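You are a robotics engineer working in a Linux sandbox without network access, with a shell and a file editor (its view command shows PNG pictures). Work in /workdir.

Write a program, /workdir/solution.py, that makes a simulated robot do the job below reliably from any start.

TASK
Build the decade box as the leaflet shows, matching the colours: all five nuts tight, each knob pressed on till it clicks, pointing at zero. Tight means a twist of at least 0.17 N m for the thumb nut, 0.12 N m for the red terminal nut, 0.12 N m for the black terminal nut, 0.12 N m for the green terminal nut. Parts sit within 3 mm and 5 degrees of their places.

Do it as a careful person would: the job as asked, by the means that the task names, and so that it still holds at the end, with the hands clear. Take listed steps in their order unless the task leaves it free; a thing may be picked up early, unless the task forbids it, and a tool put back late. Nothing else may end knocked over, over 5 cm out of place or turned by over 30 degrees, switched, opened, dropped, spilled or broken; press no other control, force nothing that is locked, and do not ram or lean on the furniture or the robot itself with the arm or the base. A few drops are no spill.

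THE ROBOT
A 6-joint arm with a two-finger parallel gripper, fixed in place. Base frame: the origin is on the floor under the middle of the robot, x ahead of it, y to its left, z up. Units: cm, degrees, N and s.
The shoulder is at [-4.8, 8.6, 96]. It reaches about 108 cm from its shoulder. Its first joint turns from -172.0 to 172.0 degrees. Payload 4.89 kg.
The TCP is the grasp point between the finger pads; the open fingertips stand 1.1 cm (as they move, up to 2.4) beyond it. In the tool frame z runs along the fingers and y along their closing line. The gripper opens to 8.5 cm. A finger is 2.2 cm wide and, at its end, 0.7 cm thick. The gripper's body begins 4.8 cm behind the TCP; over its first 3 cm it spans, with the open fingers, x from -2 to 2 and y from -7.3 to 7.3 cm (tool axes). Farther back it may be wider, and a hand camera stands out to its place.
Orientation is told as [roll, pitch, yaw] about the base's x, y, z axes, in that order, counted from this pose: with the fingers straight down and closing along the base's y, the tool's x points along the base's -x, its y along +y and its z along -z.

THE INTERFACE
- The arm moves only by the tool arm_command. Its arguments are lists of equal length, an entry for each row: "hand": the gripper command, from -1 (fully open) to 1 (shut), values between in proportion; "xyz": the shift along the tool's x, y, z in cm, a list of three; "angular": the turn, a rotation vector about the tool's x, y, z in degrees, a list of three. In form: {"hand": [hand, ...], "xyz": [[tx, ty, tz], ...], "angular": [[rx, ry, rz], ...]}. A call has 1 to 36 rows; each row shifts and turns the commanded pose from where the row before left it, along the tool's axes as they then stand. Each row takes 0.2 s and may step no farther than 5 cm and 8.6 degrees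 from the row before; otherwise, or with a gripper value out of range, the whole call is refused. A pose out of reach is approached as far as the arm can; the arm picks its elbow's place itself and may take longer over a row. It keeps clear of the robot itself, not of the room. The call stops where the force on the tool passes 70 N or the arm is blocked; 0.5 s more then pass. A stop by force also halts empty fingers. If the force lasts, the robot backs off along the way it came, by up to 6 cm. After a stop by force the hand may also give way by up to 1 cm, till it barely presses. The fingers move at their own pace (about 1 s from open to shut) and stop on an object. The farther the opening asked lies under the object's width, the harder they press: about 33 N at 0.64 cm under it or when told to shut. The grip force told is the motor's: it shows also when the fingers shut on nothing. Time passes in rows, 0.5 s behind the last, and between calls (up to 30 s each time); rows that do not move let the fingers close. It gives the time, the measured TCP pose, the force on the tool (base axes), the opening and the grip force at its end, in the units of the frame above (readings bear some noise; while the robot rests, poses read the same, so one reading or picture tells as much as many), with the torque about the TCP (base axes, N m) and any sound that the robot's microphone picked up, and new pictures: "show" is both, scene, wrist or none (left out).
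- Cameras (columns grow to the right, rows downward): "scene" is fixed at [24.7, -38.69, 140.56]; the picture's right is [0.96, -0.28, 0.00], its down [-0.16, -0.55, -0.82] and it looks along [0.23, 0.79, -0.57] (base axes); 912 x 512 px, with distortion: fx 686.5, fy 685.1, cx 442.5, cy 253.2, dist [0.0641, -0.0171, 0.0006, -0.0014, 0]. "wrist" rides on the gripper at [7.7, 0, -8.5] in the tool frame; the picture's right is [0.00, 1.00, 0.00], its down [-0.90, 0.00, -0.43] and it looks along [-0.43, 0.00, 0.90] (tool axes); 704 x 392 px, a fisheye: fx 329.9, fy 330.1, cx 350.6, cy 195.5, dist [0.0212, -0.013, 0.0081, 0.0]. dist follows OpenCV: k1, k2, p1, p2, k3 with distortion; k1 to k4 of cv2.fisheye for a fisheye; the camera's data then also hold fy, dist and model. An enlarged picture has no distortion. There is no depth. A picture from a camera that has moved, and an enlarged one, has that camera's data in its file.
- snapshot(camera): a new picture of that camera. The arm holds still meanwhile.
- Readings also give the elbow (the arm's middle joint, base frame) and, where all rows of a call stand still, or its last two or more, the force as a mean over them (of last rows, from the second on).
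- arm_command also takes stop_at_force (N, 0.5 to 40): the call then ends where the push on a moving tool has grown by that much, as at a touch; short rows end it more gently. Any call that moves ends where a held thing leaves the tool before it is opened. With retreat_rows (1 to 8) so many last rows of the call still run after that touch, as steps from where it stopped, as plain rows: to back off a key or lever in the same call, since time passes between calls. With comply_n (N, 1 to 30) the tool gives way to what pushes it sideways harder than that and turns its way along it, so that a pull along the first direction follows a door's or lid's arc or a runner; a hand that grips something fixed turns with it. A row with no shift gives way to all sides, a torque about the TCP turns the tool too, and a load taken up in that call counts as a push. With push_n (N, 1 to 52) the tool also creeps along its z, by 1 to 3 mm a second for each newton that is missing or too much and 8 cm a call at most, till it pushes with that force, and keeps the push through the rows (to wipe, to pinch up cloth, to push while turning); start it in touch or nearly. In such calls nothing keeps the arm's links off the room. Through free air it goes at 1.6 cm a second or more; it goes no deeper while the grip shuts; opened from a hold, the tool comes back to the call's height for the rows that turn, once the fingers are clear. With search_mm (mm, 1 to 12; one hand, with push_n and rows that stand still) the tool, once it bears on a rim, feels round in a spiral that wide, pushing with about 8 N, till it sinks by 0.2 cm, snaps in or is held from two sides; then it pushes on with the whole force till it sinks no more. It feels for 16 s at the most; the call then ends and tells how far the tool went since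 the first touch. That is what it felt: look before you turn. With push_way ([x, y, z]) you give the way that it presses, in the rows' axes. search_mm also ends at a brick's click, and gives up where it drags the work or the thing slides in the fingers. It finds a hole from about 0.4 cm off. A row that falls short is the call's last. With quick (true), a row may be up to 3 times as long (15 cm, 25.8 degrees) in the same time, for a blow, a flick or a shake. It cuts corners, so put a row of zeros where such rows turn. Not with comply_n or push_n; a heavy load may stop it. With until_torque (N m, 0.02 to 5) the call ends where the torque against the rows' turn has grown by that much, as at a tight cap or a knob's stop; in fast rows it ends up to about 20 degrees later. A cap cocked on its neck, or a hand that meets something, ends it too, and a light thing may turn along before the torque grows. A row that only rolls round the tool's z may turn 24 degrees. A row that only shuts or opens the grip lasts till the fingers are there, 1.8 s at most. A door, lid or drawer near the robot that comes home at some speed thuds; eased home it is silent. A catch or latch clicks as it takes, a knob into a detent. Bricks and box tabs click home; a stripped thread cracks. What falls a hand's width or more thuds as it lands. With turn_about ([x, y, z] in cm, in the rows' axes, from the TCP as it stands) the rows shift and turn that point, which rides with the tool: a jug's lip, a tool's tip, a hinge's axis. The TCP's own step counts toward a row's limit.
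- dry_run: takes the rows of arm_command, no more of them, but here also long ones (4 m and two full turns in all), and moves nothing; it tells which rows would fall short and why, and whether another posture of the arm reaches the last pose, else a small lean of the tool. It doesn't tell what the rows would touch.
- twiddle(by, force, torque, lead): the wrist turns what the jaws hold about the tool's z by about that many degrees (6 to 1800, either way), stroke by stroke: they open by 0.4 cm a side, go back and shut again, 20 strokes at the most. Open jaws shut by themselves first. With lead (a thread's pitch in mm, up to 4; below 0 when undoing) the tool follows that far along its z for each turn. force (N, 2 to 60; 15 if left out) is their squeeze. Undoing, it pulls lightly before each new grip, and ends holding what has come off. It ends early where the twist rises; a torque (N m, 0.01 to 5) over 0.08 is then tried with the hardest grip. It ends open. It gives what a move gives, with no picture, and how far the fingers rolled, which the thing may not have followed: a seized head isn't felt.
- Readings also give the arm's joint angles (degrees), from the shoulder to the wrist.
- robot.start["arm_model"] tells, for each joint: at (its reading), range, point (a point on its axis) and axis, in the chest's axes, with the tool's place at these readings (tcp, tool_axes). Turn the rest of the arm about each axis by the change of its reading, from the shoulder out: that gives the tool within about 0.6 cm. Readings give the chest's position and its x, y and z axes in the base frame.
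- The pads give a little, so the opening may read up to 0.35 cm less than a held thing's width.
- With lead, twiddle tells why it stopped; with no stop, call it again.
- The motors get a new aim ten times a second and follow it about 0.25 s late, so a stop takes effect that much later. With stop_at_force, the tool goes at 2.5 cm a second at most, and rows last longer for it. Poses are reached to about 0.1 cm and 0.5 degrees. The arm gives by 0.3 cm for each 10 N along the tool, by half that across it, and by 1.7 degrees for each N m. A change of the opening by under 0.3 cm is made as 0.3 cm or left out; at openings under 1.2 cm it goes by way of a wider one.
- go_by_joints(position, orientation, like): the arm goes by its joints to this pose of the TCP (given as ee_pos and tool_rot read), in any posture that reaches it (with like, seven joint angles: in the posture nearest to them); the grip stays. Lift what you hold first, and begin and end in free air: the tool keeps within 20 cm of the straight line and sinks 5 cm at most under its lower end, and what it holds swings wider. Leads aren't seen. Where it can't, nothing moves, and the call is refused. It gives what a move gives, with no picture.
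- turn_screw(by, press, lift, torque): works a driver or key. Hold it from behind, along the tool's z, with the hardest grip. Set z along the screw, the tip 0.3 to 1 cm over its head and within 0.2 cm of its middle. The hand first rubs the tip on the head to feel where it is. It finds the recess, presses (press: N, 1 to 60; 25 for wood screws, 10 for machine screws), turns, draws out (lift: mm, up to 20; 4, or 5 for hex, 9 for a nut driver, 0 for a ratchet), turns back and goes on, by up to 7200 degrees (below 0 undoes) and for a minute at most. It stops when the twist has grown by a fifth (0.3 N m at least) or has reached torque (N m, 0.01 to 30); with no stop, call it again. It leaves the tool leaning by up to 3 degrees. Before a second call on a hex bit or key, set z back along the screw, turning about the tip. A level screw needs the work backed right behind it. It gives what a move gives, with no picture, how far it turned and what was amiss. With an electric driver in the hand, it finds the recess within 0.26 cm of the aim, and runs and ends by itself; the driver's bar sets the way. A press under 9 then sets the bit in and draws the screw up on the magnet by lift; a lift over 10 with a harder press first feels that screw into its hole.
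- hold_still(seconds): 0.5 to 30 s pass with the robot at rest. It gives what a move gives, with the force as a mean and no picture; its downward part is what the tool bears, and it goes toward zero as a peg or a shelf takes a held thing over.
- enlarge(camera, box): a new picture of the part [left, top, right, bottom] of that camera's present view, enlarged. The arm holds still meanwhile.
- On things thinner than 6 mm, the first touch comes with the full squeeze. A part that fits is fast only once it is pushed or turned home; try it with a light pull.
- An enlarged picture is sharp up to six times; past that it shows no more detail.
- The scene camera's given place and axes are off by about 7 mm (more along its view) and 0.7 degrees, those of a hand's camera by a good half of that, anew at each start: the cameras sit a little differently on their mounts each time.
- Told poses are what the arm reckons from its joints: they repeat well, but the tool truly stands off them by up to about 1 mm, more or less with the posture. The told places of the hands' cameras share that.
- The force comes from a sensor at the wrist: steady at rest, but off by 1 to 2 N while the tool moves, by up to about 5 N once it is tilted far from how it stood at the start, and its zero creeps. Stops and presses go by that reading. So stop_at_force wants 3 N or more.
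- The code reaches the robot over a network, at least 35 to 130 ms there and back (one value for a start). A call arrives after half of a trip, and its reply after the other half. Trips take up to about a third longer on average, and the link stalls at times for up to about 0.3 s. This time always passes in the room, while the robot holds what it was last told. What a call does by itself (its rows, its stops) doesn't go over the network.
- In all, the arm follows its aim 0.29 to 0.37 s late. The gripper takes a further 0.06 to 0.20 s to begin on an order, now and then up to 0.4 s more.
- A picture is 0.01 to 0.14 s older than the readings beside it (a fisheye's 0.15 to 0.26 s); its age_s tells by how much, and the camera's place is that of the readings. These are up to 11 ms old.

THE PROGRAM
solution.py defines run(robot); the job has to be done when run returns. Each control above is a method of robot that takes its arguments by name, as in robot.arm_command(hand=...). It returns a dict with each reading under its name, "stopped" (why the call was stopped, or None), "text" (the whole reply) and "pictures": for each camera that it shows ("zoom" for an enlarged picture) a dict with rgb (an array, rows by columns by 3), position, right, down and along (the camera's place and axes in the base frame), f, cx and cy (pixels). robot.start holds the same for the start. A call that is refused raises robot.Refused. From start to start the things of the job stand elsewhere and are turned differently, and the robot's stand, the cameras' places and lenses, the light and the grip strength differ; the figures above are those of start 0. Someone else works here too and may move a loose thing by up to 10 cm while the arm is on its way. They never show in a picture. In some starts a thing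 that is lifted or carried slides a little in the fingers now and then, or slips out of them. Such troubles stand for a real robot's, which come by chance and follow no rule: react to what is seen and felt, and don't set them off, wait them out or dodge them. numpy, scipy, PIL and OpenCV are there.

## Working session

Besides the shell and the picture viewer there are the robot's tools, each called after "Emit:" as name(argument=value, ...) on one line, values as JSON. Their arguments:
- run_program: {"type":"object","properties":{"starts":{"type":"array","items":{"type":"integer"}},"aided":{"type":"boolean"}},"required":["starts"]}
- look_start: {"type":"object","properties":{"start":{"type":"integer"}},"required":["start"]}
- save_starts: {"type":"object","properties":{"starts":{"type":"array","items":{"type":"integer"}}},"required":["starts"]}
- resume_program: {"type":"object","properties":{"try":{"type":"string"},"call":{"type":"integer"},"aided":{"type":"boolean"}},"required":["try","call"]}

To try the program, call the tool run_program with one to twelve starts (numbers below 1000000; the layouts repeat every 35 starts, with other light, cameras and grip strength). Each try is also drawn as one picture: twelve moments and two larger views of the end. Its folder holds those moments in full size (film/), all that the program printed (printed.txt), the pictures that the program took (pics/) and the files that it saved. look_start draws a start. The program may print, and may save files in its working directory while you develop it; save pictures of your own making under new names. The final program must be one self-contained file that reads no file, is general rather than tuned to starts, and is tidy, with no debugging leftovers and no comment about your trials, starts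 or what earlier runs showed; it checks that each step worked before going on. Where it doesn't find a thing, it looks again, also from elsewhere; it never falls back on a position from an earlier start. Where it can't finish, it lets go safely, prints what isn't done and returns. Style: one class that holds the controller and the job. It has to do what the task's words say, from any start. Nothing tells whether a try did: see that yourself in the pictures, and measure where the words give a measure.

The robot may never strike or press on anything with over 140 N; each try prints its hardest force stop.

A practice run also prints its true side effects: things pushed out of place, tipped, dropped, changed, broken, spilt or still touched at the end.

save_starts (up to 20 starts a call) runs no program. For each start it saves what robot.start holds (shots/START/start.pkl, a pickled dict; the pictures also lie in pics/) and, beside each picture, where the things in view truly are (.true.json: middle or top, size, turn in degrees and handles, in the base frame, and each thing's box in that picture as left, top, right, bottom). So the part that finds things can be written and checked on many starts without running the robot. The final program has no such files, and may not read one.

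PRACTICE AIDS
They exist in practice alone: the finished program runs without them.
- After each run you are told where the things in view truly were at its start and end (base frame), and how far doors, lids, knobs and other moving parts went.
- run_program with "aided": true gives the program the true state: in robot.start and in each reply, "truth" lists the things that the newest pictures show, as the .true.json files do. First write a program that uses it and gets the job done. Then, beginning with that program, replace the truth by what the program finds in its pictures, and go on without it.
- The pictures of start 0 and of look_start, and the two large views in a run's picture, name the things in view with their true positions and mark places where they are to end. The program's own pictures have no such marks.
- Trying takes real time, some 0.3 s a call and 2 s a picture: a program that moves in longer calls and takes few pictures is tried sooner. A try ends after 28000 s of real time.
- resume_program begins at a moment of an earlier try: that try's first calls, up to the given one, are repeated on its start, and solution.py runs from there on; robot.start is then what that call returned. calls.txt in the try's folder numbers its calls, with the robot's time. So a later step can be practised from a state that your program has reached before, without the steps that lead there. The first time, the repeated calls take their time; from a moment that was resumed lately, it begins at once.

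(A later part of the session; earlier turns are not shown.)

```bash
cd /workdir && wc -l src/*.py && cat src/e_builder.py | head -520
```

```text
   84 src/a_geometry.py
  251 src/b_models.py
  176 src/c_pictures.py
  200 src/d_finding.py
  750 src/e_builder.py
 1461 total
# ---------------------------------------------------------------- the robot and the job

BENCH_GUESS = 74.0          # only for the first look; the bench's height is then measured
MOST_STRETCH = 81.3         # from the shoulder to the wrist
MOST_ROLL, STROKE = 169.0, 162.0    # of the last joint, either way: to get somewhere, and to spin a nut
CLEARANCE = 0.9             # how much wider than a part the fingers open to take it
CARRY_HEIGHT = 8.2          # of the lowest point of the hand or its load, over the bench
MOST_LEAN = 50.5            # of the hand; any more, and the wrist comes down to the bench
SLANTS = (0, -15, 15, -30, 30, -40, 40, -50)           # of the fingers against the axis of a part that stands
FALLEN_SLANTS = (40, 50, 70, 90, 110, 130, 140, 160, 180)  # and of one that doesn't
DETOUR = 1.0                # the cost of standing a part elsewhere for a better grip
NUDGES = [(0, 0), (0.12, 0), (-0.12, 0), (0, 0.12), (0, -0.12)]


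class DecadeBoxBuilder:
    def __init__(self, robot):
        self.robot = robot
        self.note(robot.start)
        self.aim, self.hand = self.tool.copy(), 8.5
        self.shoulder = np.add(robot.start["chest position"], robot.start["arm_model"]["point"][0])
        self.lens = make_view(robot.start["pictures"]["wrist"], np.eye(4))
        self.camera, self.mount = inverse(self.tool) @ self.lens.told, np.eye(4)
        self.parts = list_parts()
        self.panel = next(part for part in self.parts if part.kind == "panel")
        self.bench, self.case, self.rest, self.site = BENCH_GUESS, None, None, None
        self.ground = self.distances = self.bare = None
        self.load = self.held = None            # the part in the fingers, and its pose in the tool frame
        self.play = np.eye(4)                   # the case's pose as seen from the panel that lies on it

    # ------------------------------------------------------------ moving

    def note(self, reply):
        self.reply, self.opening = reply, reply["gripper_width"]
        turn = Rotation.from_euler("xyz", reply["tool_rot"], degrees=True).as_rotvec(degrees=True)
        self.tool = pose(reply["ee_pos"], turn=turn) @ FINGERS_DOWN

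    def posture(self, tool):
        """For a pose of the tool: the arm's stretch, its first and last joints, the line of its last links."""
        wrist = tool[:3, 3] - 24.2 * tool[:3, 2] - self.shoulder
        pan = bearing_of(wrist) - np.degrees(np.arcsin(min(1, 13.4 / length(wrist[:2]))))
        link = np.cross(heading(pan + 90), tool[:3, 2])
        link /= length(link)
        forearm = wrist + 10 * link - 13.4 * heading(pan + 90)
        return SimpleNamespace(stretch=length(forearm), pan=pan, roll=-bearing_of(link @ tool[:3, :3]),
                               links=self.shoulder + [wrist, wrist + 11.5 * link, forearm, 0.7 * forearm])

    def reaches(self, tool, spare=0.0):
        posture = self.posture(tool)
        return posture.stretch < MOST_STRETCH - spare and abs(posture.roll) < MOST_ROLL

    def turning(self, tool):
        """A small cost for the roll of the wrist that it takes to get there."""
        return abs(self.posture(tool).roll - self.posture(self.aim).roll) / 2000

    def drawn_in(self, tool):
        """The pose, drawn towards the robot as far as it takes to reach it."""
        while self.posture(tool).stretch > MOST_STRETCH and length((tool[:3, 3] - self.shoulder)[:2]) > 30:
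            tool = shifted(tool, -0.1 * heading(bearing_of(tool[:3, 3] - self.shoulder)))
        return tool

    def path(self, start, goal, step=4.5, pivot=(0, 0, 0)):
        """Rows that take the tool's point `pivot` along a line, rolling the way that the last joint allows."""
        a, b = start @ pose(pivot), goal @ pose(pivot)
        swing = np.cross(a[:3, 2], b[:3, 2])
        swing *= np.degrees(np.arctan2(length(swing), a[:3, 2] @ b[:3, 2])) / max(length(swing), 1e-9)
        before, after = self.posture(start), self.posture(goal)
        twist = after.roll - before.roll - wrap(after.pan - before.pan)
        twist += wrap(yaw_of(inverse(pose(turn=swing) @ a) @ b) - twist)
        count = int(max(length(b[:3, 3] - a[:3, 3]) / step, length(swing) / 5, 0 if not any(pivot) else abs(twist) / 6)) + 1
        spin = twist - np.clip(twist, -6.5 * count, 6.5 * count)
        shares = [(i / count, float(i > count // 2)) for i in range(1, count + 1)]
        spins = int(np.ceil(abs(spin) / 22))
        shares[count // 2:count // 2] = [(count // 2 / count, i / spins) for i in range(1, spins + 1)]
        rows = []
        for along, spun in shares:
            row = pose(turn=swing * along) @ a @ pose(yaw=(twist - spin) * along + spin * spun)
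            row[:3, 3] = a[:3, 3] + along * (b[:3, 3] - a[:3, 3])
            rows.append(row @ inverse(pose(pivot)))
        return rows

    def send(self, rows, hands=None, **options):
        """Runs the rows, which are poses of the tool. Tells whether a touch or a twist ended them early."""
        hands = [float(1 - opening / 4.25) for opening in hands or [self.hand] * len(rows)]
        for first in range(0, len(rows), 36):
            batch, last = rows[first:first + 36], first + 36 >= len(rows)
            steps = [inverse(a) @ b for a, b in zip([self.aim, *batch], batch)]
            self.note(self.robot.arm_command(
                hand=hands[first:first + 36], xyz=[step[:3, 3].round(5).tolist() for step in steps],
                angular=[turn_of(step).round(5).tolist() for step in steps],
                **{name: value for name, value in options.items() if last or name != "show"}))
            stopped = self.reply["stopped"] or ""
            if "on the row's line" in stopped and length(batch[-1][:3, 3] - self.aim[:3, 3]) > 0.01:
                way = batch[-1][:3, 3] - self.aim[:3, 3]
                self.aim = shifted(batch[-1], way * ((self.tool - batch[-1])[:3, 3] @ way) / (way @ way))
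            else:
                self.aim = self.tool.copy() if stopped else batch[-1]
            if self.load and (self.opening < self.load.width / 3 or "left the tool" in stopped):
                lost, self.load = self.load, None
                lost.last_seen = self.tool[:3, 3]
                raise RuntimeError(f"the {lost.name} slipped out of the fingers")
            if stopped and "asked" not in stopped:
                raise RuntimeError(f"the arm stopped {stopped}")
            if stopped:
                return True
        return False

    def move(self, goal, step=4.5, still=0, **options):
        return self.send(self.path(self.aim, goal, step) + [goal] * still, **options)

    def grip(self, opening):
        self.hand = min(opening, 8.5)
        self.send([self.aim])

    def trim(self, share):
        """Takes part of the miss between the aim and the measured pose as the aim's own error."""
        miss = inverse(self.aim) @ self.tool
        self.aim = self.aim @ pose(share * miss[:3, 3], turn=share * turn_of(miss))

    def settle(self, goal):
        """Brings the held part to rest as near to its place at this tool pose as the joints allow."""
        for _ in range(4):
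            above = shifted(goal, 0.3 * UP)
            self.send(self.path(self.aim, above, 1.5) + [above] + self.path(above, goal, 0.11))
            miss = inverse(goal @ self.held) @ self.tool @ self.held
            if length(miss[:2, 3]) < 0.04 and abs(miss[2, 3]) < 0.1 and length(turn_of(miss)) < 0.4:
                return
            self.trim(0.6)

    def body(self):
        """Points that fill the hand and its load, in the tool frame."""
        load = [apply(self.held, fill(self.load.shape))] if self.load else []
        return np.concatenate([hand_points(max(self.opening, self.hand)), *load])

    def raised(self, tool, height=CARRY_HEIGHT):
        """The pose, lifted until the hand and its load are at least this high over the bench."""
        body = self.body()
        tool = self.drawn_in(shifted(tool, max(0, self.bench + height - apply(tool, body)[:, 2].min()) * UP))
        while self.room(apply(tool, body), self.load).min() < 0.5 and tool[2, 3] < self.bench + 20:
            tool = self.drawn_in(shifted(tool, UP))
        return tool

    def travel(self, goal, **options):
        """Goes up, across at the lowest height that is clear of everything, and down to the goal."""
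        pivot = tuple(self.held[:3, 3]) if self.load is self.panel else (0, 0, 0)
        body = self.body()
        for height in (CARRY_HEIGHT, 10.5, 13, 16):
            start, end = self.raised(self.aim, height), self.raised(goal, height)
            across = self.path(start, end, 3 if self.load else 4.5, pivot)
            points = np.concatenate([apply(row, body) for row in self.path(start, end, 1.5, pivot)])
            if self.room(points[points[:, 2] < self.bench + 15], self.load).min(initial=9) > 0.7:
                break
        self.send(self.path(self.aim, start, 2) + [start] + across + self.path(end, goal, 2) + [goal], **options)
        self.trim(0.3)

    # ------------------------------------------------------------ what stands where

    def place_of(self, part, height):
        return self.case @ pose([*part.seat, height])

    def scene(self, but=None):
        """The things that have a model, as (shape, pose)."""
        things = [(case_shape(), self.case)] if self.case is not None else []
        if self.panel.placed:
            things = [([block("steel", (11, 5.6), 0, RIM)], self.case), (rest_shape(), self.rest)]
        for part in self.parts:
            if part is not but and part.placed:
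                things.append((part.shape, self.place_of(part, part.home)))
            elif part is not but and part.pose is not None:
                things.append((part.shape, part.pose))
        return things

    def room(self, points, but=None):
        """How far each point is from the nearest thing, the bench apart."""
        gap = gaps(self.scene(but), points)
        if self.distances is not None:
            step = length(self.ground[1, 0] - self.ground[0, 0])
            cells = apply(inverse(self.site), points) / step + [*(np.array(self.bare.shape) - 1) / 2, 0]
            mapped = ndimage.map_coordinates(self.distances, np.moveaxis(cells, -1, 0), order=1, mode="nearest")
            gap = np.minimum(gap, np.where(cells[..., 2] < self.distances.shape[2], mapped, np.inf))
        return gap

    def crowding(self, tool, opening, but):
        """What it costs to put the hand there: nothing with room to spare, 1 or more where it would touch."""
        links = self.posture(tool).links
        housings = np.linspace(links[:-1], links[1:], 4).reshape(-1, 1, 3) + 4.3 * np.r_[np.eye(3), -np.eye(3)]
        points = np.concatenate([apply(tool, hand_points(opening)), *housings])
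        squeeze = np.maximum(1.2 - self.room(points, but), 0)
        lowest = self.bench + np.where(length(points - tool[:3, 3]) > 6, 1.5, 0.1)
        return squeeze.max() ** 3 + 3 * (squeeze ** 2).mean() + 100 * (points[:, 2] < lowest).any()

    def floor(self):
        """The points of the ground, lifted where the case or the panel covers them."""
        floor = self.ground.copy()
        plates = [(self.case, PANEL_TOP)] if self.panel.placed else [(self.case, BOARD_TOP), (self.panel.pose, 0.2)]
        for frame, face in plates:
            covered = (abs(apply(inverse(frame), self.ground)[..., :2]) < (10.8, 5.4)).all(axis=-1)
            floor[covered, 2] = frame[2, 3] + face
        return floor

    # ------------------------------------------------------------ looking

    def view_of(self, picture):
        return make_view(picture, self.mount, [(finger_shape(self.opening), self.tool)])

    def look_from(self, place, yaw):
        """A whole wrist picture from high over this place."""
        tool = self.drawn_in(pose([*place[:2], self.bench + 30], yaw) @ FINGERS_DOWN)
        self.hand = 8.5
        self.travel(tool, show="wrist")
        return self.view_of(self.reply["pictures"]["wrist"])

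    def zoom(self, points):
        """An enlarged wrist picture that holds these points."""
        self.lens.frame = self.tool @ self.camera @ self.mount
        pixels, size = project(self.lens, points), np.array(self.lens.looks.shape[::-1])
        low, high = np.clip(pixels.min(axis=0), 0, size - 30), np.clip(pixels.max(axis=0), 30, size)
        reply = self.robot.enlarge(camera="wrist", box=[int(value) for value in (*low, *high)])
        return self.view_of(reply["pictures"]["zoom"])

    def zoom_on(self, shape, frame, margin):
        points = fill(shape)
        return self.zoom(apply(frame, points[:, None] + margin * np.r_[np.eye(3), -np.eye(3)]).reshape(-1, 3))

    def find_panel(self):
        """Looks where the scene camera points, then further round the robot, until the panel is seen."""
        camera = self.robot.start["pictures"]["scene"]
        eye, along = np.array(camera["position"]), np.array(camera["along"])
        spot = eye + along * (self.bench - eye[2]) / along[2] - self.shoulder
        for change in (0, 25, -25, 50, -50, 75, -75):
            way = bearing_of(spot) + change
            place = self.shoulder + np.clip(length(spot[:2]) - 12, 45, 75) * heading(way)
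            view = self.look_from(place, way)
            level = np.array([*place[:2], self.bench + PANEL_REST])
            self.panel.pose = find_plate([view], self.panel.shape, level, 0.2, "light")
            if self.panel.pose is not None:
                return
        raise RuntimeError("the dial panel wasn't found")

    def calibrate(self):
        """Measures the camera's mount and the bench's height on the panel, from several sides."""
        middle, way = self.panel.pose[:3, 3], bearing_of(self.panel.pose[:3, 3] - self.shoulder)
        views = [self.look_from(middle - 5 * heading(way) + side * heading(way + 90), way) for side in (22, -22)]
        for swing, tilt, distance in ((0, 0, 38), (-100, -15, 27), (0, 20, 23), (100, -15, 27)):
            tool = pose(yaw=way + swing, turn=(0, tilt, 0)) @ FINGERS_DOWN
            camera = tool @ self.camera @ pose(turn=(14, 0, 0))
            self.travel(self.drawn_in(shifted(tool, middle - distance * camera[:3, 2] - camera[:3, 3])))
            views.append(self.zoom_on(self.panel.shape[:1], self.panel.pose, 1.5))
        self.mount, self.panel.pose = sit_of_camera(views, self.panel.pose)
        self.bench, self.rest = self.panel.pose[2, 3] - PANEL_REST, self.panel.pose
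        outward = yaw_of(self.panel.pose) + 90
        outward += 180 * (abs(wrap(outward - way)) > 90)
        self.site = pose([*self.panel.pose[:2, 3], self.bench], outward) @ pose([12, 0, 0])
        self.ground = apply(self.site, grid(42, 58, 0.5))

    def survey(self, wide=False):
        """Looks over the bench from six places: finds the case, the panel and the loose parts, maps the rest."""
< truncated lines 264-269 >
...f not part.placed and part is not self.panel]
        for part in loose:
            part.last_seen, part.pose = part.last_seen if part.pose is None else part.pose[:3, 3], None
        find_parts(views, self.floor(), loose, self.scene())
        inside = ([block("steel", (11, 5.6), 0, RIM)], self.case)
        under = [] if self.panel.placed else [([block("white", (11, 5.6), -PANEL_REST, 0)], self.panel.pose)]
        self.distances, self.bare = map_obstacles(views, self.ground, [inside, *under, *self.scene()])

    def find_case_and_panel(self, views):
        panel, level = self.panel, self.site[:3, 3]
        if panel.placed:
            case = find_plate(views, panel.shape, level + RIM * UP, 0.2, "light")
        else:
            case = find_plate(views, case_shape(), level, BOARD_TOP, "green")
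            found = find_plate(views, panel.shape, level + PANEL_REST * UP, 0.2, "light",
                               panel.rests if panel.upset else panel.rests[:1])
            if found is None:
                panel.upset = True
                raise RuntimeError("the panel wasn't found")
            on_its_rest = tilt_of(found) < 2 and abs(found[2, 3] - self.bench - PANEL_REST) < 0.5
            panel.pose = pose([*found[:2, 3], self.bench + PANEL_REST], yaw_of(found)) if on_its_rest else found
        if case is not None:
            self.case = pose([*case[:2, 3], self.bench], yaw_of(case))
        elif not self.panel_hides_case():
            raise RuntimeError("the case wasn't found")

    def panel_hides_case(self):
        if self.case is None or self.panel.pose is None:
            return False
        return (abs(apply(inverse(self.case), self.panel.pose[:3, 3])[:2]) < (20, 10)).all()

    def measure_case(self):
        """Measures the case afresh from where the hand is: by its inside, or by the panel and the posts."""
        load = [(self.load.shape, self.tool @ self.held)] if self.load else []
        on_top = self.panel.placed
        others = load + [(part.shape, self.place_of(part, part.home)) for part in self.parts
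                         if part.placed and part is not self.panel and (part.kind == "deck") != on_top]
        lid = pose([0, 0, RIM])
        shape, guess = (self.panel.shape, self.case @ inverse(self.play) @ lid) if on_top else (case_shape(), self.case)
        view = self.zoom_on([block("steel", (10, 5), 0 if not on_top else RIM, RIM)], self.case, 0.5)
        result = fit([view], shape, guess, (1, 1, 0, 0, 0, 3), others, (0.6, 0.3, 0.12, 0.06, 0.04), 0.2)
        if result.share < 0.35:
            raise RuntimeError("the case isn't where it was")
        self.case = result.pose
        if on_top:
            box = result.pose @ inverse(lid)
            bare = [part.seat for part in self.parts if part.kind == "terminal nut" and not part.placed]
            posts = [disc("brass", 0.24, 5.8, POST_TOP - 0.1, at) for at in bare]
            if posts:
                found = fit([self.zoom_on(posts, box, 1)], posts, box, (0.2, 0.2, 0, 0, 0, 0),
                            [(shape, result.pose), *others], (0.15, 0.08, 0.04), 0.05)
                if found.share > 0.5 and length((found.pose - box)[:3, 3]) < 0.2:
                    self.play = inverse(box) @ found.pose
            self.case = box @ self.play

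    def measure_loose(self, part, any_turn=False):
        """Measures a loose part from close by, with the hand over it."""
        others, guess = self.scene(part), part.pose
        view = self.zoom_on(part.shape, guess, 1.2)
        if part is not self.panel:
            guess = match([view], part.shape, turned(np.eye(4), guess[:3, 3], 30, True) if any_turn else [guess],
                          others, 0.8, 0.1)[1]
        if any_turn:
            guess = best_turn(view, part, guess, others)
        result = fit([view], part.shape, guess, (1, 1, 0, 0, 0, 8 * part.keyed), others,
                     (0.4, 0.2, 0.1, 0.05, 0.04), 0.2 if part is self.panel else 0.1)
        if result.share < 0.5:
            part.not_at.append(part.pose[:3, 3])
            raise RuntimeError(f"the {part.name} isn't where it was")
        part.pose = result.pose

    def inspect(self, part):
        """Finds how a part that may have fallen lies, from close by and from three sides."""
        place, views = footing(part.shape, part.pose), []
        self.hand = 8.5
        for swing in (-100, 0, 100):
            self.travel(self.raised(pose(place, bearing_of(place - self.shoulder) + swing) @ FINGERS_DOWN))
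            views.append(self.zoom_on(part.shape, part.pose, 1.8))
        result = find_rest(views, part, place, self.scene(part))
        if result.share < 0.38:
            part.not_at.append(part.pose[:3, 3])
            raise RuntimeError(f"the {part.name} isn't where it seemed to be")
        part.pose = result.pose
        if tilt_of(part.pose) < 6 and part.pose[2, 3] < self.bench + 0.25:
            part.pose, part.upset = pose([*part.pose[:2, 3], self.bench], yaw_of(part.pose)), False

    def measure_load(self):
        """Measures how the part lies in the fingers now; it may have slid down or swung in them."""
        part, guess, others = self.load, self.tool @ self.held, self.scene(self.load)
        view = self.zoom_on(part.shape, guess, 0.8)
        spacing, large = 0.2 if part is self.panel else 0.07, part.kind in ("deck", "panel")
        twist = 8 * (part.keyed and part.kind != "deck")
        best = fit([view], part.shape, guess, (0.3, 0.3, 0.3 * large, 3 * large, 3 * large, twist),
                   others, (0.15, 0.08, 0.04), spacing)
        needed = best.share + (0.03 if large else 0.12)
        slides = [(0, 0)] + [(depth, swing) for depth in (0, 0.6) for swing in (-10, 10) if best.share < 0.65]
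        for depth, swing in slides:
            guess = self.tool @ pose([0, 0, 1.5 + depth], turn=(0, swing, 0)) @ pose([0, 0, -1.5]) @ self.held
            slid = fit([view], part.shape, guess, (1, 1, 1, 10, 10, twist),
                       others, (0.6, 0.6, 0.3, 0.15, 0.08, 0.04), spacing)
            if slid.share > needed:
                best, needed = slid, slid.share
        if best.share < 0.5:
            raise RuntimeError(f"the {part.name} has shifted in the fingers")
        self.held = inverse(self.tool) @ best.pose

    def seen_at_place(self, part, *heights):
        """The part's pose if it is seen at its place in the case at one of these heights, or else None."""
        self.measure_case()
        view = self.zoom_on(part.shape, self.place_of(part, np.mean(heights)), 1.0)
        for place in (self.place_of(part, height) for height in heights):
            result = fit([view], part.shape, place, (0.3, 0.3, 0.3, 0, 0, 8 * part.keyed), self.scene(part))
            miss = inverse(place) @ result.pose
            if result.share > 0.4 and length(miss[:3, 3]) < 0.3 and abs(yaw_of(miss)) < 5:
                return result.pose
        return None

    # ------------------------------------------------------------ picking up and putting down

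    def grasps_on(self, part):
        """The ways to grip a part: (the tool's pose, how often it must be put down before it can be seated)."""
        if part is self.panel:
            return [(part.pose @ pose([x, 0.6, part.grip + fingertip(part.width)], yaw) @ FINGERS_DOWN, 0)
                    for x, _ in HANDLES for yaw in (90, -90)]
        grasps, stands = [], tilt_of(part.pose) < 35
        for slant in SLANTS if stands else [side * slant for slant in FALLEN_SLANTS for side in (-1, 1)]:
            across, along = np.sin(np.radians(abs(slant))), np.cos(np.radians(slant))
            beyond, height = 0.8 * across, part.grip + 1.1 * across
            if not stands and part.kind != "deck":
                beyond = min(beyond, max(0, part.width / 2 - 0.15 - 1.1 * abs(along)))
                height = 0.05 + 1.1 * across if along > 0 else 2 * bounds(part.shape)[0][2] - 0.2 - 1.1 * across
            elif not stands and along < -0.1:
                continue
            tips = pose([np.sign(slant) * beyond, 0, height], turn=(0, -slant, 0))
            detours = np.interp(abs(slant), [0, 1, 50, 51, 140, 141], [0, 1, 1, 1.5, 1.5, 2])
            grasps += [(part.pose @ pose(yaw=spin) @ tips @ FINGERS_DOWN @ pose([0, 0, -fingertip(part.width) + back]),
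                        detours - back) for spin in range(0, 360, 5) for back in ([0] if stands else [0, -0.3])]
        return grasps

    def seating(self, part, held):
        """The cheapest way to hold the part at its place in the case: (cost, the part's pose there)."""
        place = self.place_of(part, part.stops)
        options = [(np.inf, place)]
        for spin in [0] if part.keyed else range(0, 360, 30):
            tool = place @ pose(yaw=spin) @ inverse(held)
            if self.reaches(tool):
                cost = self.crowding(tool, part.width + 0.7, part) + self.turning(tool)
                options.append((cost, place @ pose(yaw=spin)))
        return min(options, key=lambda option: option[0])

    def plan_grasp(self, part):
        """The best grip. One at a slant, or one that won't do for seating the part, costs a detour."""
        best, least = None, 50
        for tool, detours in self.grasps_on(part):
            lean = tilt_of(tool @ FINGERS_DOWN)
            if lean < MOST_LEAN and self.reaches(tool, 0.3):
                cost = detours * DETOUR + lean / 200 + self.turning(tool)
                for failed in (inverse(other) @ tool for other in part.blocked):
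                    cost += 1.5 * (length(failed[:3, 3]) < 2 and length(turn_of(failed)) < 25)
                if cost < least:
                    cost += self.crowding(tool, part.width + CLEARANCE, part)
                if cost < least and part.keyed and not detours:
                    seating = self.seating(part, inverse(tool) @ part.pose)[0]
                    cost += seating if part is self.panel else min(seating, DETOUR)
                if cost < least:
                    best, least = tool, cost
        if best is None:
            part.blocked.append(part.pose)
            raise RuntimeError(f"the {part.name} is out of reach")
        return best

    def pick(self, part):
        if part.pose is None:
            raise RuntimeError(f"the {part.name} wasn't found")
        if part.upset and part is not self.panel:
            self.inspect(part)
        self.hand, steady = part.width + CLEARANCE, part is self.panel or not part.upset
        if steady and part.kind in ("deck", "knob"):
            self.travel(self.raised(self.plan_grasp(part) @ pose([-6, 0, 0])))
            self.measure_loose(part, any_turn=True)
        grasp = self.plan_grasp(part)
        self.travel(self.raised(grasp @ pose([0, 0, -2])))
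        if steady:
            grip = inverse(part.pose) @ grasp
            self.measure_loose(part)
            grasp = part.pose @ grip
        self.close_on(part, grasp)

    def close_on(self, part, grasp):
        """Brings the open fingers round the part, from above and at last along their length, and grips."""
        before = grasp @ pose([0, 0, -2.5 if part is self.panel else -2])
        above = self.raised(before)
        if not self.send(self.path(self.aim, above) + self.path(above, before, 0.5), stop_at_force=6):
            self.trim(0.8)
            if self.move(grasp, 0.3, stop_at_force=6):
                self.move(self.tool @ pose([0, 0, -0.1]))
        if length((self.tool - grasp)[:3, 3]) > 0.55:
            part.blocked.append(grasp)
            self.move(self.tool @ pose([0, 0, -1]), 0.5)
            raise RuntimeError(f"the hand met something on its way to the {part.name}")
        self.grip(0)
        if not -0.25 < self.opening - part.width < 0.35:
            part.blocked.append(grasp)
            raise RuntimeError(f"the fingers didn't close on the {part.name}")
        self.load, self.held = part, inverse(self.tool) @ part.pose
        self.held[1, 3] *= part is self.panel
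        part.pose = None

    def release(self):
        """Opens the fingers a little and lifts them clear."""
        width, self.load = self.opening, None
        self.grip(width + 0.7)
        self.move(self.raised(self.aim), 1.5, still=2)

    def way_to_set_down(self):
        """How the held part is best put down: on its foot if the hand can lean so far, else on its side.

        Where the hand leans far, the part is left a little tipped, and drops the rest of the way.
        """
        def cost(frame):
            lean = tilt_of(frame @ inverse(self.held) @ FINGERS_DOWN)
            return lean + 100 * (tilt_of(frame) > 1) + 100 * (tilt_of(frame) > 100) + 1000 * (lean > MOST_LEAN + 5)

        spins = [0] if self.load.kind == "deck" else range(0, 360, 5)
        rest = min((rest @ pose(yaw=spin) for rest in self.load.rests for spin in spins), key=cost)
        hand = rest @ inverse(self.held) @ FINGERS_DOWN
        hinge = np.cross(hand[:3, 2], UP)
        rest = pose(turn=hinge / max(length(hinge), 1e-9) * np.clip(tilt_of(hand) - 36, 0, 11)) @ rest
        return shifted(rest, -footing(self.load.shape, rest))

    def crowding_later(self, place, lean):
        """What it will cost to take a part from this place with a hand that leans so far along its x."""
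        tools = [place @ pose([0, 0, 1.2], turn=(0, lean, 0)) @ pose([0, 0, 2.4], yaw) @ FINGERS_DOWN
                 for yaw in range(0, 360, 180 if lean else 45)]
        costs = [self.crowding(tool, 3.7, None) + 3 * (lean > 0 and not self.reaches(tool, 3)) for tool in tools]
        return min(costs) if lean else np.mean(costs)

    def free_place(self):
        """A pose on bare bench for the held part, near by, with room for the hand and in easy reach."""
        here, rest = self.tool @ self.held, self.way_to_set_down()
        step = length(self.ground[1, 0] - self.ground[0, 0])
        room = np.minimum(step * ndimage.distance_transform_edt(self.bare),
                          gaps(self.scene(), self.ground + 0.5 * UP, 6))
        away = length((self.ground - self.shoulder)[..., :2])
        score = 8 * np.minimum(room, 5) - length(self.ground - here[:3, 3]) * 0.5 + 100
        options, lies = [], 20 < tilt_of(rest) < 160
        for cell in peaks(score * (away > 42) * (away < 86), 9, 0)[:10]:
            later = self.crowding_later(pose(self.ground[cell]), 0)
            for place in (pose(self.ground[cell], yaw) for yaw in range(0, 360, 20)):
                tool = shifted(place @ rest @ inverse(self.held), 0.5 * UP)
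                if self.reaches(tool, 1):
                    cost = self.crowding(tool, self.load.width + 0.7, None) + self.turning(tool)
                    cost += self.crowding_later(place, 40) if lies else later
                    options.append((cost - score[cell] / 40, place @ rest))
        if not options:
            raise RuntimeError(f"there is no place for the {self.load.name}")
        return min(options, key=lambda option: option[0])[1]

    def put_down(self):
```

```bash
cd /workdir && cat src/a_geometry.py
```

```text
"""Builds the decade box: switch decks, dial panel, thumb nuts, collars, terminal nuts, knobs.

Units are cm, degrees and N. A pose is a 4 x 4 matrix in the base frame. Things are modelled as
stacks of cylinders and boxes, and are found by matching those models to the wrist pictures.
A step that goes wrong raises RuntimeError; the robot then looks round afresh and tries it again.
"""
from types import SimpleNamespace

import cv2
import numpy as np
from scipy import ndimage
from scipy.optimize import least_squares, linear_sum_assignment
from scipy.spatial.transform import Rotation

# ---------------------------------------------------------------- geometry

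UP = np.array([0.0, 0.0, 1.0])
FINGERS_DOWN = np.diag([-1.0, 1.0, -1.0, 1.0])


def pose(xyz=(0, 0, 0), yaw=0.0, turn=(0, 0, 0)):
    """The pose at xyz, turned by the rotation vector `turn` and then by yaw about z."""
    out = np.eye(4)
    out[:3, :3] = (Rotation.from_euler("z", yaw, degrees=True)
                   * Rotation.from_rotvec(turn, degrees=True)).as_matrix()
    out[:3, 3] = xyz
    return out


def shifted(frame, shift):
    out = frame.copy()
    out[:3, 3] += shift
    return out


def apply(frame, points):
    return np.asarray(points, float) @ frame[:3, :3].T + frame[:3, 3]


def inverse(frame):
    return np.linalg.inv(frame)


def turn_of(frame):
    return Rotation.from_matrix(frame[:3, :3]).as_rotvec(degrees=True)


def yaw_of(frame):
    return np.degrees(np.arctan2(-frame[0, 1], frame[1, 1]))


def tilt_of(frame):
    return np.degrees(np.arccos(np.clip(frame[2, 2], -1, 1)))


def wrap(angle):
    return (angle + 180) % 360 - 180


def heading(angle):
    return np.array([np.cos(np.radians(angle)), np.sin(np.radians(angle)), 0.0])


def bearing_of(vector):
    return np.degrees(np.arctan2(vector[1], vector[0]))


def length(vector):
    return np.linalg.norm(vector, axis=-1)


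def grid(half_x, half_y, step):
    """Level offsets that fill a rectangle about the origin, as an array of rows by columns by 3."""
    xs, ys = (step * np.arange(-round(h / step), round(h / step) + 1) for h in (half_x, half_y))
    x, y = np.meshgrid(xs, ys, indexing="ij")
    return np.stack([x, y, 0 * x], axis=-1)


def peaks(score, spacing, least):
    """The indices of the local maxima of a map, the highest first."""
    cells = np.argwhere((score == ndimage.maximum_filter(score, spacing)) & (score > least))
    return [tuple(cell) for cell in cells[np.argsort(-score[tuple(cells.T)])]]
```

```bash
cd /workdir && sed -n 260,272p src/e_builder.py; echo ......; sed -n 519,750p src/e_builder.py
```

```text
        views = [self.look_from(apply(self.site, [x, y, 0]), yaw_of(self.site)) for x, y in stations]
        self.find_case_and_panel(views)
        loose = [part for part in self.parts if not part.placed and part is not self.panel]
        for part in loose:
            part.last_seen, part.pose = part.last_seen if part.pose is None else part.pose[:3, 3], None
        find_parts(views, self.floor(), loose, self.scene())
        inside = ([block("steel", (11, 5.6), 0, RIM)], self.case)
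        under = [] if self.panel.placed else [([block("white", (11, 5.6), -PANEL_REST, 0)], self.panel.pose)]
        self.distances, self.bare = map_obstacles(views, self.ground, [inside, *under, *self.scene()])

    def find_case_and_panel(self, views):
        panel, level = self.panel, self.site[:3, 3]
        if panel.placed:
......

    def put_down(self):
        """Sets the held part down on the bench, or lays the panel back on its rest."""
        part = self.load
        place = self.rest if part is self.panel else self.free_place()
        tool = place @ inverse(self.held)
        self.travel(self.raised(tool))
        if not self.move(shifted(tool, 1.5 * UP), 0.5, stop_at_force=6):
            self.move(shifted(tool, -UP), 0.15, stop_at_force=3)
        part.pose, part.upset = place, tilt_of(place) > 1
        self.release()

    # ------------------------------------------------------------ the steps

    def fetch(self, part):
        """Ends holding the part along its axis. One that needs another grip is first stood on a free place."""
        for _ in range(5):
            self.pick(part)
            if tilt_of(self.held @ FINGERS_DOWN) < 8 and self.seating(part, self.held)[0] < 1.2 * DETOUR:
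                return
            self.put_down()
        raise RuntimeError(f"no grip on the {part.name} lets it be put in its place")

    def lower_onto(self, part):
        """Lowers the held part onto its pin or into its seat, and checks by the depth that it went on."""
        spin = inverse(self.place_of(part, part.stops)) @ self.seating(part, self.held)[1]

        def tool_at(height, nudge=(0, 0)):
            return self.place_of(part, height) @ spin @ inverse(self.held) @ pose([*nudge, 0])

        for _ in range(2):
            self.travel(self.raised(tool_at(part.meets, (0, 0) if part is self.panel else (-2, 0))))
            if part is not self.panel:
                self.measure_case()
            self.measure_load()
            self.move(self.raised(tool_at(part.meets)))
            for nudge in NUDGES:
                self.settle(tool_at(part.meets + 0.25, nudge))
                if not self.move(tool_at(part.stops - 0.7, nudge), 0.12, stop_at_force=3.5):
                    raise RuntimeError(f"the {part.name} met nothing at its place")
                foot = (inverse(self.case) @ self.tool @ self.held)[2, 3]
                if foot < part.stops + min(0.25, 0.45 * (part.meets - part.stops)):
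                    return
        raise RuntimeError(f"the {part.name} wouldn't go onto its place")

    def run_down(self, part):
        """Spins the nut down its thread in long strokes, till it bears."""
        axis, self.load = self.tool @ self.held, None
        self.hand = part.width + 0.7
        tool = pose(axis[:3, 3], yaw_of(self.tool)) @ pose([0, 0, part.grip + fingertip(part.width)]) @ FINGERS_DOWN
        self.grip(self.hand)
        self.move(tool, 0.1, still=1)
        self.trim(0.5)
        first, stalls = part.turned, 0
        while part.turned < THREAD + 800:
            back = -STROKE - self.posture(self.aim).roll
            sag = (self.tool - tool)[2, 3] + (part.turned - first) / 360 * PITCH - self.reply["ft_force"][2] / 29
            start = shifted(self.aim, -np.clip(0.7 * sag, -0.2, 0.2) * UP)
            rows = [start @ pose(yaw=back * i / 14) for i in range(15)]
            self.send([self.aim, *rows, rows[-1]], [self.hand] * 16 + [0])
            before = self.posture(self.tool).roll
            bears = self.send([self.aim @ pose(yaw=2 * STROKE * i / 14) for i in range(1, 15)], [0] * 14,
                              until_torque=0.08)
            part.turned += self.posture(self.tool).roll - before
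            if abs(self.opening - part.width) > 0.25:
                raise RuntimeError(f"the {part.name} came off its thread")
            stalls = stalls + 1 if bears else 0
            if bears and (part.turned > THREAD - 220 or stalls > 2):
                return

    def tighten(self, part):
        """Twists the nut till the wrist feels well over the torque that counts as tight."""
        for margin in (1.45, 1.3, 1.15, 1.1):
            self.note(self.robot.twiddle(by=360, force=15, torque=round(part.tight * margin, 3), lead=10 * PITCH))
            self.aim, self.hand = self.tool.copy(), self.opening
            if "rose to the torque asked" in (self.reply["stopped"] or ""):
                return
        raise RuntimeError(f"the {part.name} didn't come tight")

    def press(self, part):
        """Presses the knob till it clicks: in the grip, and failing that with the shut fingers on its cap."""
        for depth in (1.1, 0.3):
            self.move(shifted(self.aim, -depth * UP), 0.1, still=2)
            if self.reply.get("heard"):
                self.move(shifted(self.tool, 0.05 * UP), 0.3)
                return
        self.move(shifted(self.tool, 0.05 * UP), 0.3)
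        self.release()
        self.grip(0)
        cap = pose(self.place_of(part, part.home + 1.75 + fingertip(0))[:3, 3], yaw_of(self.aim)) @ FINGERS_DOWN
        self.move(shifted(cap, 0.5 * UP), 0.3)
        self.move(shifted(cap, -1.8 * UP), 0.1, stop_at_force=32)
        if not self.reply.get("heard"):
            raise RuntimeError(f"the {part.name} didn't click")

    def install(self, part):
        """Puts the part on its place, fastens it, and checks by eye that it sits there."""
        if not part.placed:
            if part is self.panel and not self.panel_hides_case():
                grasp = self.plan_grasp(part)
                self.travel(self.raised(self.place_of(part, part.home) @ inverse(part.pose) @ grasp))
                self.measure_case()
            self.fetch(part)
            self.lower_onto(part)
            part.placed = True
        if not part.fastened:
            if part.kind == "knob":
                self.press(part)
            elif part.kind.endswith("nut"):
                self.run_down(part)
                self.tighten(part)
            part.fastened = True
        self.release()
        if part is self.panel:
            self.measure_case()
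        elif self.seen_at_place(part, part.home) is None:
            raise RuntimeError(f"the {part.name} isn't seen at its place")
        part.done = True

    # ------------------------------------------------------------ after a mishap

    def clear_hand(self):
        """Puts down a loose part that is held, and lifts the hand clear."""
        if self.load and not self.load.placed:
            self.put_down()
        self.release()

    def take_stock(self, part, wide):
        """Finds out where the part is now. One that sits on its place is gripped again to be fastened."""
        self.clear_hand()
        part.upset = True
        self.survey(wide)
        place = self.place_of(part, part.home)
        if part is self.panel or not (part.placed or part.pose is None or length((part.pose - place)[:2, 3]) < 2):
            return
        above = self.raised(pose(place[:3, 3], bearing_of(place[:3, 3] - self.shoulder)) @ FINGERS_DOWN)
        self.travel(above)
        found = self.seen_at_place(part, part.home, (part.home + part.stops) / 2, part.stops)
        if found is None and part.placed:
            part.placed, part.fastened, part.turned = False, False, 0.0
            self.survey(wide)
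        elif found is not None:
            part.placed, part.pose = True, None
            if not part.fastened and part.stops > part.home:
                part.pose, self.hand = found, part.width + CLEARANCE
                grasp = self.plan_grasp(part)
                self.travel(self.raised(grasp))
                self.close_on(part, grasp)

    def drag(self, part):
        """Draws a part out into the open under the tips of the shut fingers."""
        foot = footing(part.shape, part.pose)
        top = foot + UP * (apply(part.pose, fill(part.shape))[:, 2].max() - foot[2])
        tools = [pose(top, yaw, (0, slant, 0)) @ FINGERS_DOWN @ pose([1.1 * np.sign(slant), 0, -fingertip(0)])
                 for slant in SLANTS for yaw in range(0, 360, 15)]
        shifts = [3.5 * heading(way) for way in range(0, 360, 15)]
        body = apply(part.pose, fill(part.shape))
        shift = max(shifts, key=lambda shift: np.mean([self.room(body + shift * share, part).min() for share in (
            0.25, 0.5, 1)]) - 0.05 * length(foot + shift - self.shoulder))
        tools = [tool for tool in tools if self.reaches(tool, 0.3) and self.reaches(shifted(tool, shift))]
        if not tools:
            raise RuntimeError(f"the {part.name} is out of reach")
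        tool = min(tools, key=lambda tool: self.crowding(tool, 0, part) + tilt_of(tool @ FINGERS_DOWN) / 200)
        self.hand = 0
        self.travel(self.raised(tool))
        if not self.move(shifted(tool, UP), 0.5, stop_at_force=6):
            self.move(shifted(tool, -1.2 * UP), 0.15, stop_at_force=4)
        if abs((self.tool - tool)[2, 3]) < 0.9:
            self.move(shifted(self.aim, shift), 0.3, stop_at_force=15)
        self.move(self.raised(self.aim), 1.5)

    def make_room(self, part):
        """For a part that the hand can't get at: moves a loose neighbour away, or else drags the part out."""
        def distance(other):
            return length(footing(other.shape, other.pose) - footing(part.shape, part.pose))

        loose = [other for other in self.parts if other.pose is not None and other is not part
                 and other is not self.panel]
        nearest = min(loose, key=distance, default=None)
        part.blocked.clear()
        if nearest and distance(nearest) < 4.5 and not nearest.blocked:
            nearest.upset = True
            self.pick(nearest)
            self.put_down()
        else:
            self.inspect(part)
            self.drag(part)
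            self.survey()

    # ------------------------------------------------------------ the job

    def succeeds(self, tries, step, *arguments):
        """Calls the step with the count of its failures so far, till it works or the tries are used up."""
        for failures in range(tries):
            try:
                step(failures, *arguments)
                return True
            except (RuntimeError, self.robot.Refused) as trouble:
                print(f"Trouble: {trouble}.")
        return False

    def get_bearings(self, failures):
        self.find_panel()
        self.calibrate()
        self.survey(wide=failures % 2 == 1)

    def see_to(self, failures, part):
        if failures:
            self.take_stock(part, wide=failures % 3 == 0)
            if len(part.blocked) > 1 and part.pose is not None and part is not self.panel:
                self.make_room(part)
        self.install(part)

    def withdraw(self, failures):
        if failures < 2:
            self.clear_hand()
        else:
            self.release()
        self.move(self.raised(self.aim, 16))

    def build(self):
        if self.succeeds(4, self.get_bearings):
            for part in self.parts:
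                if not self.succeeds(9, self.see_to, part):
                    break
        self.succeeds(3, self.withdraw)
        missing = [part.name for part in self.parts if not part.done]
        print("Not done: " + ", ".join(missing) + "." if missing else "The decade box is built.")


def run(robot):
    DecadeBoxBuilder(robot).build()
```

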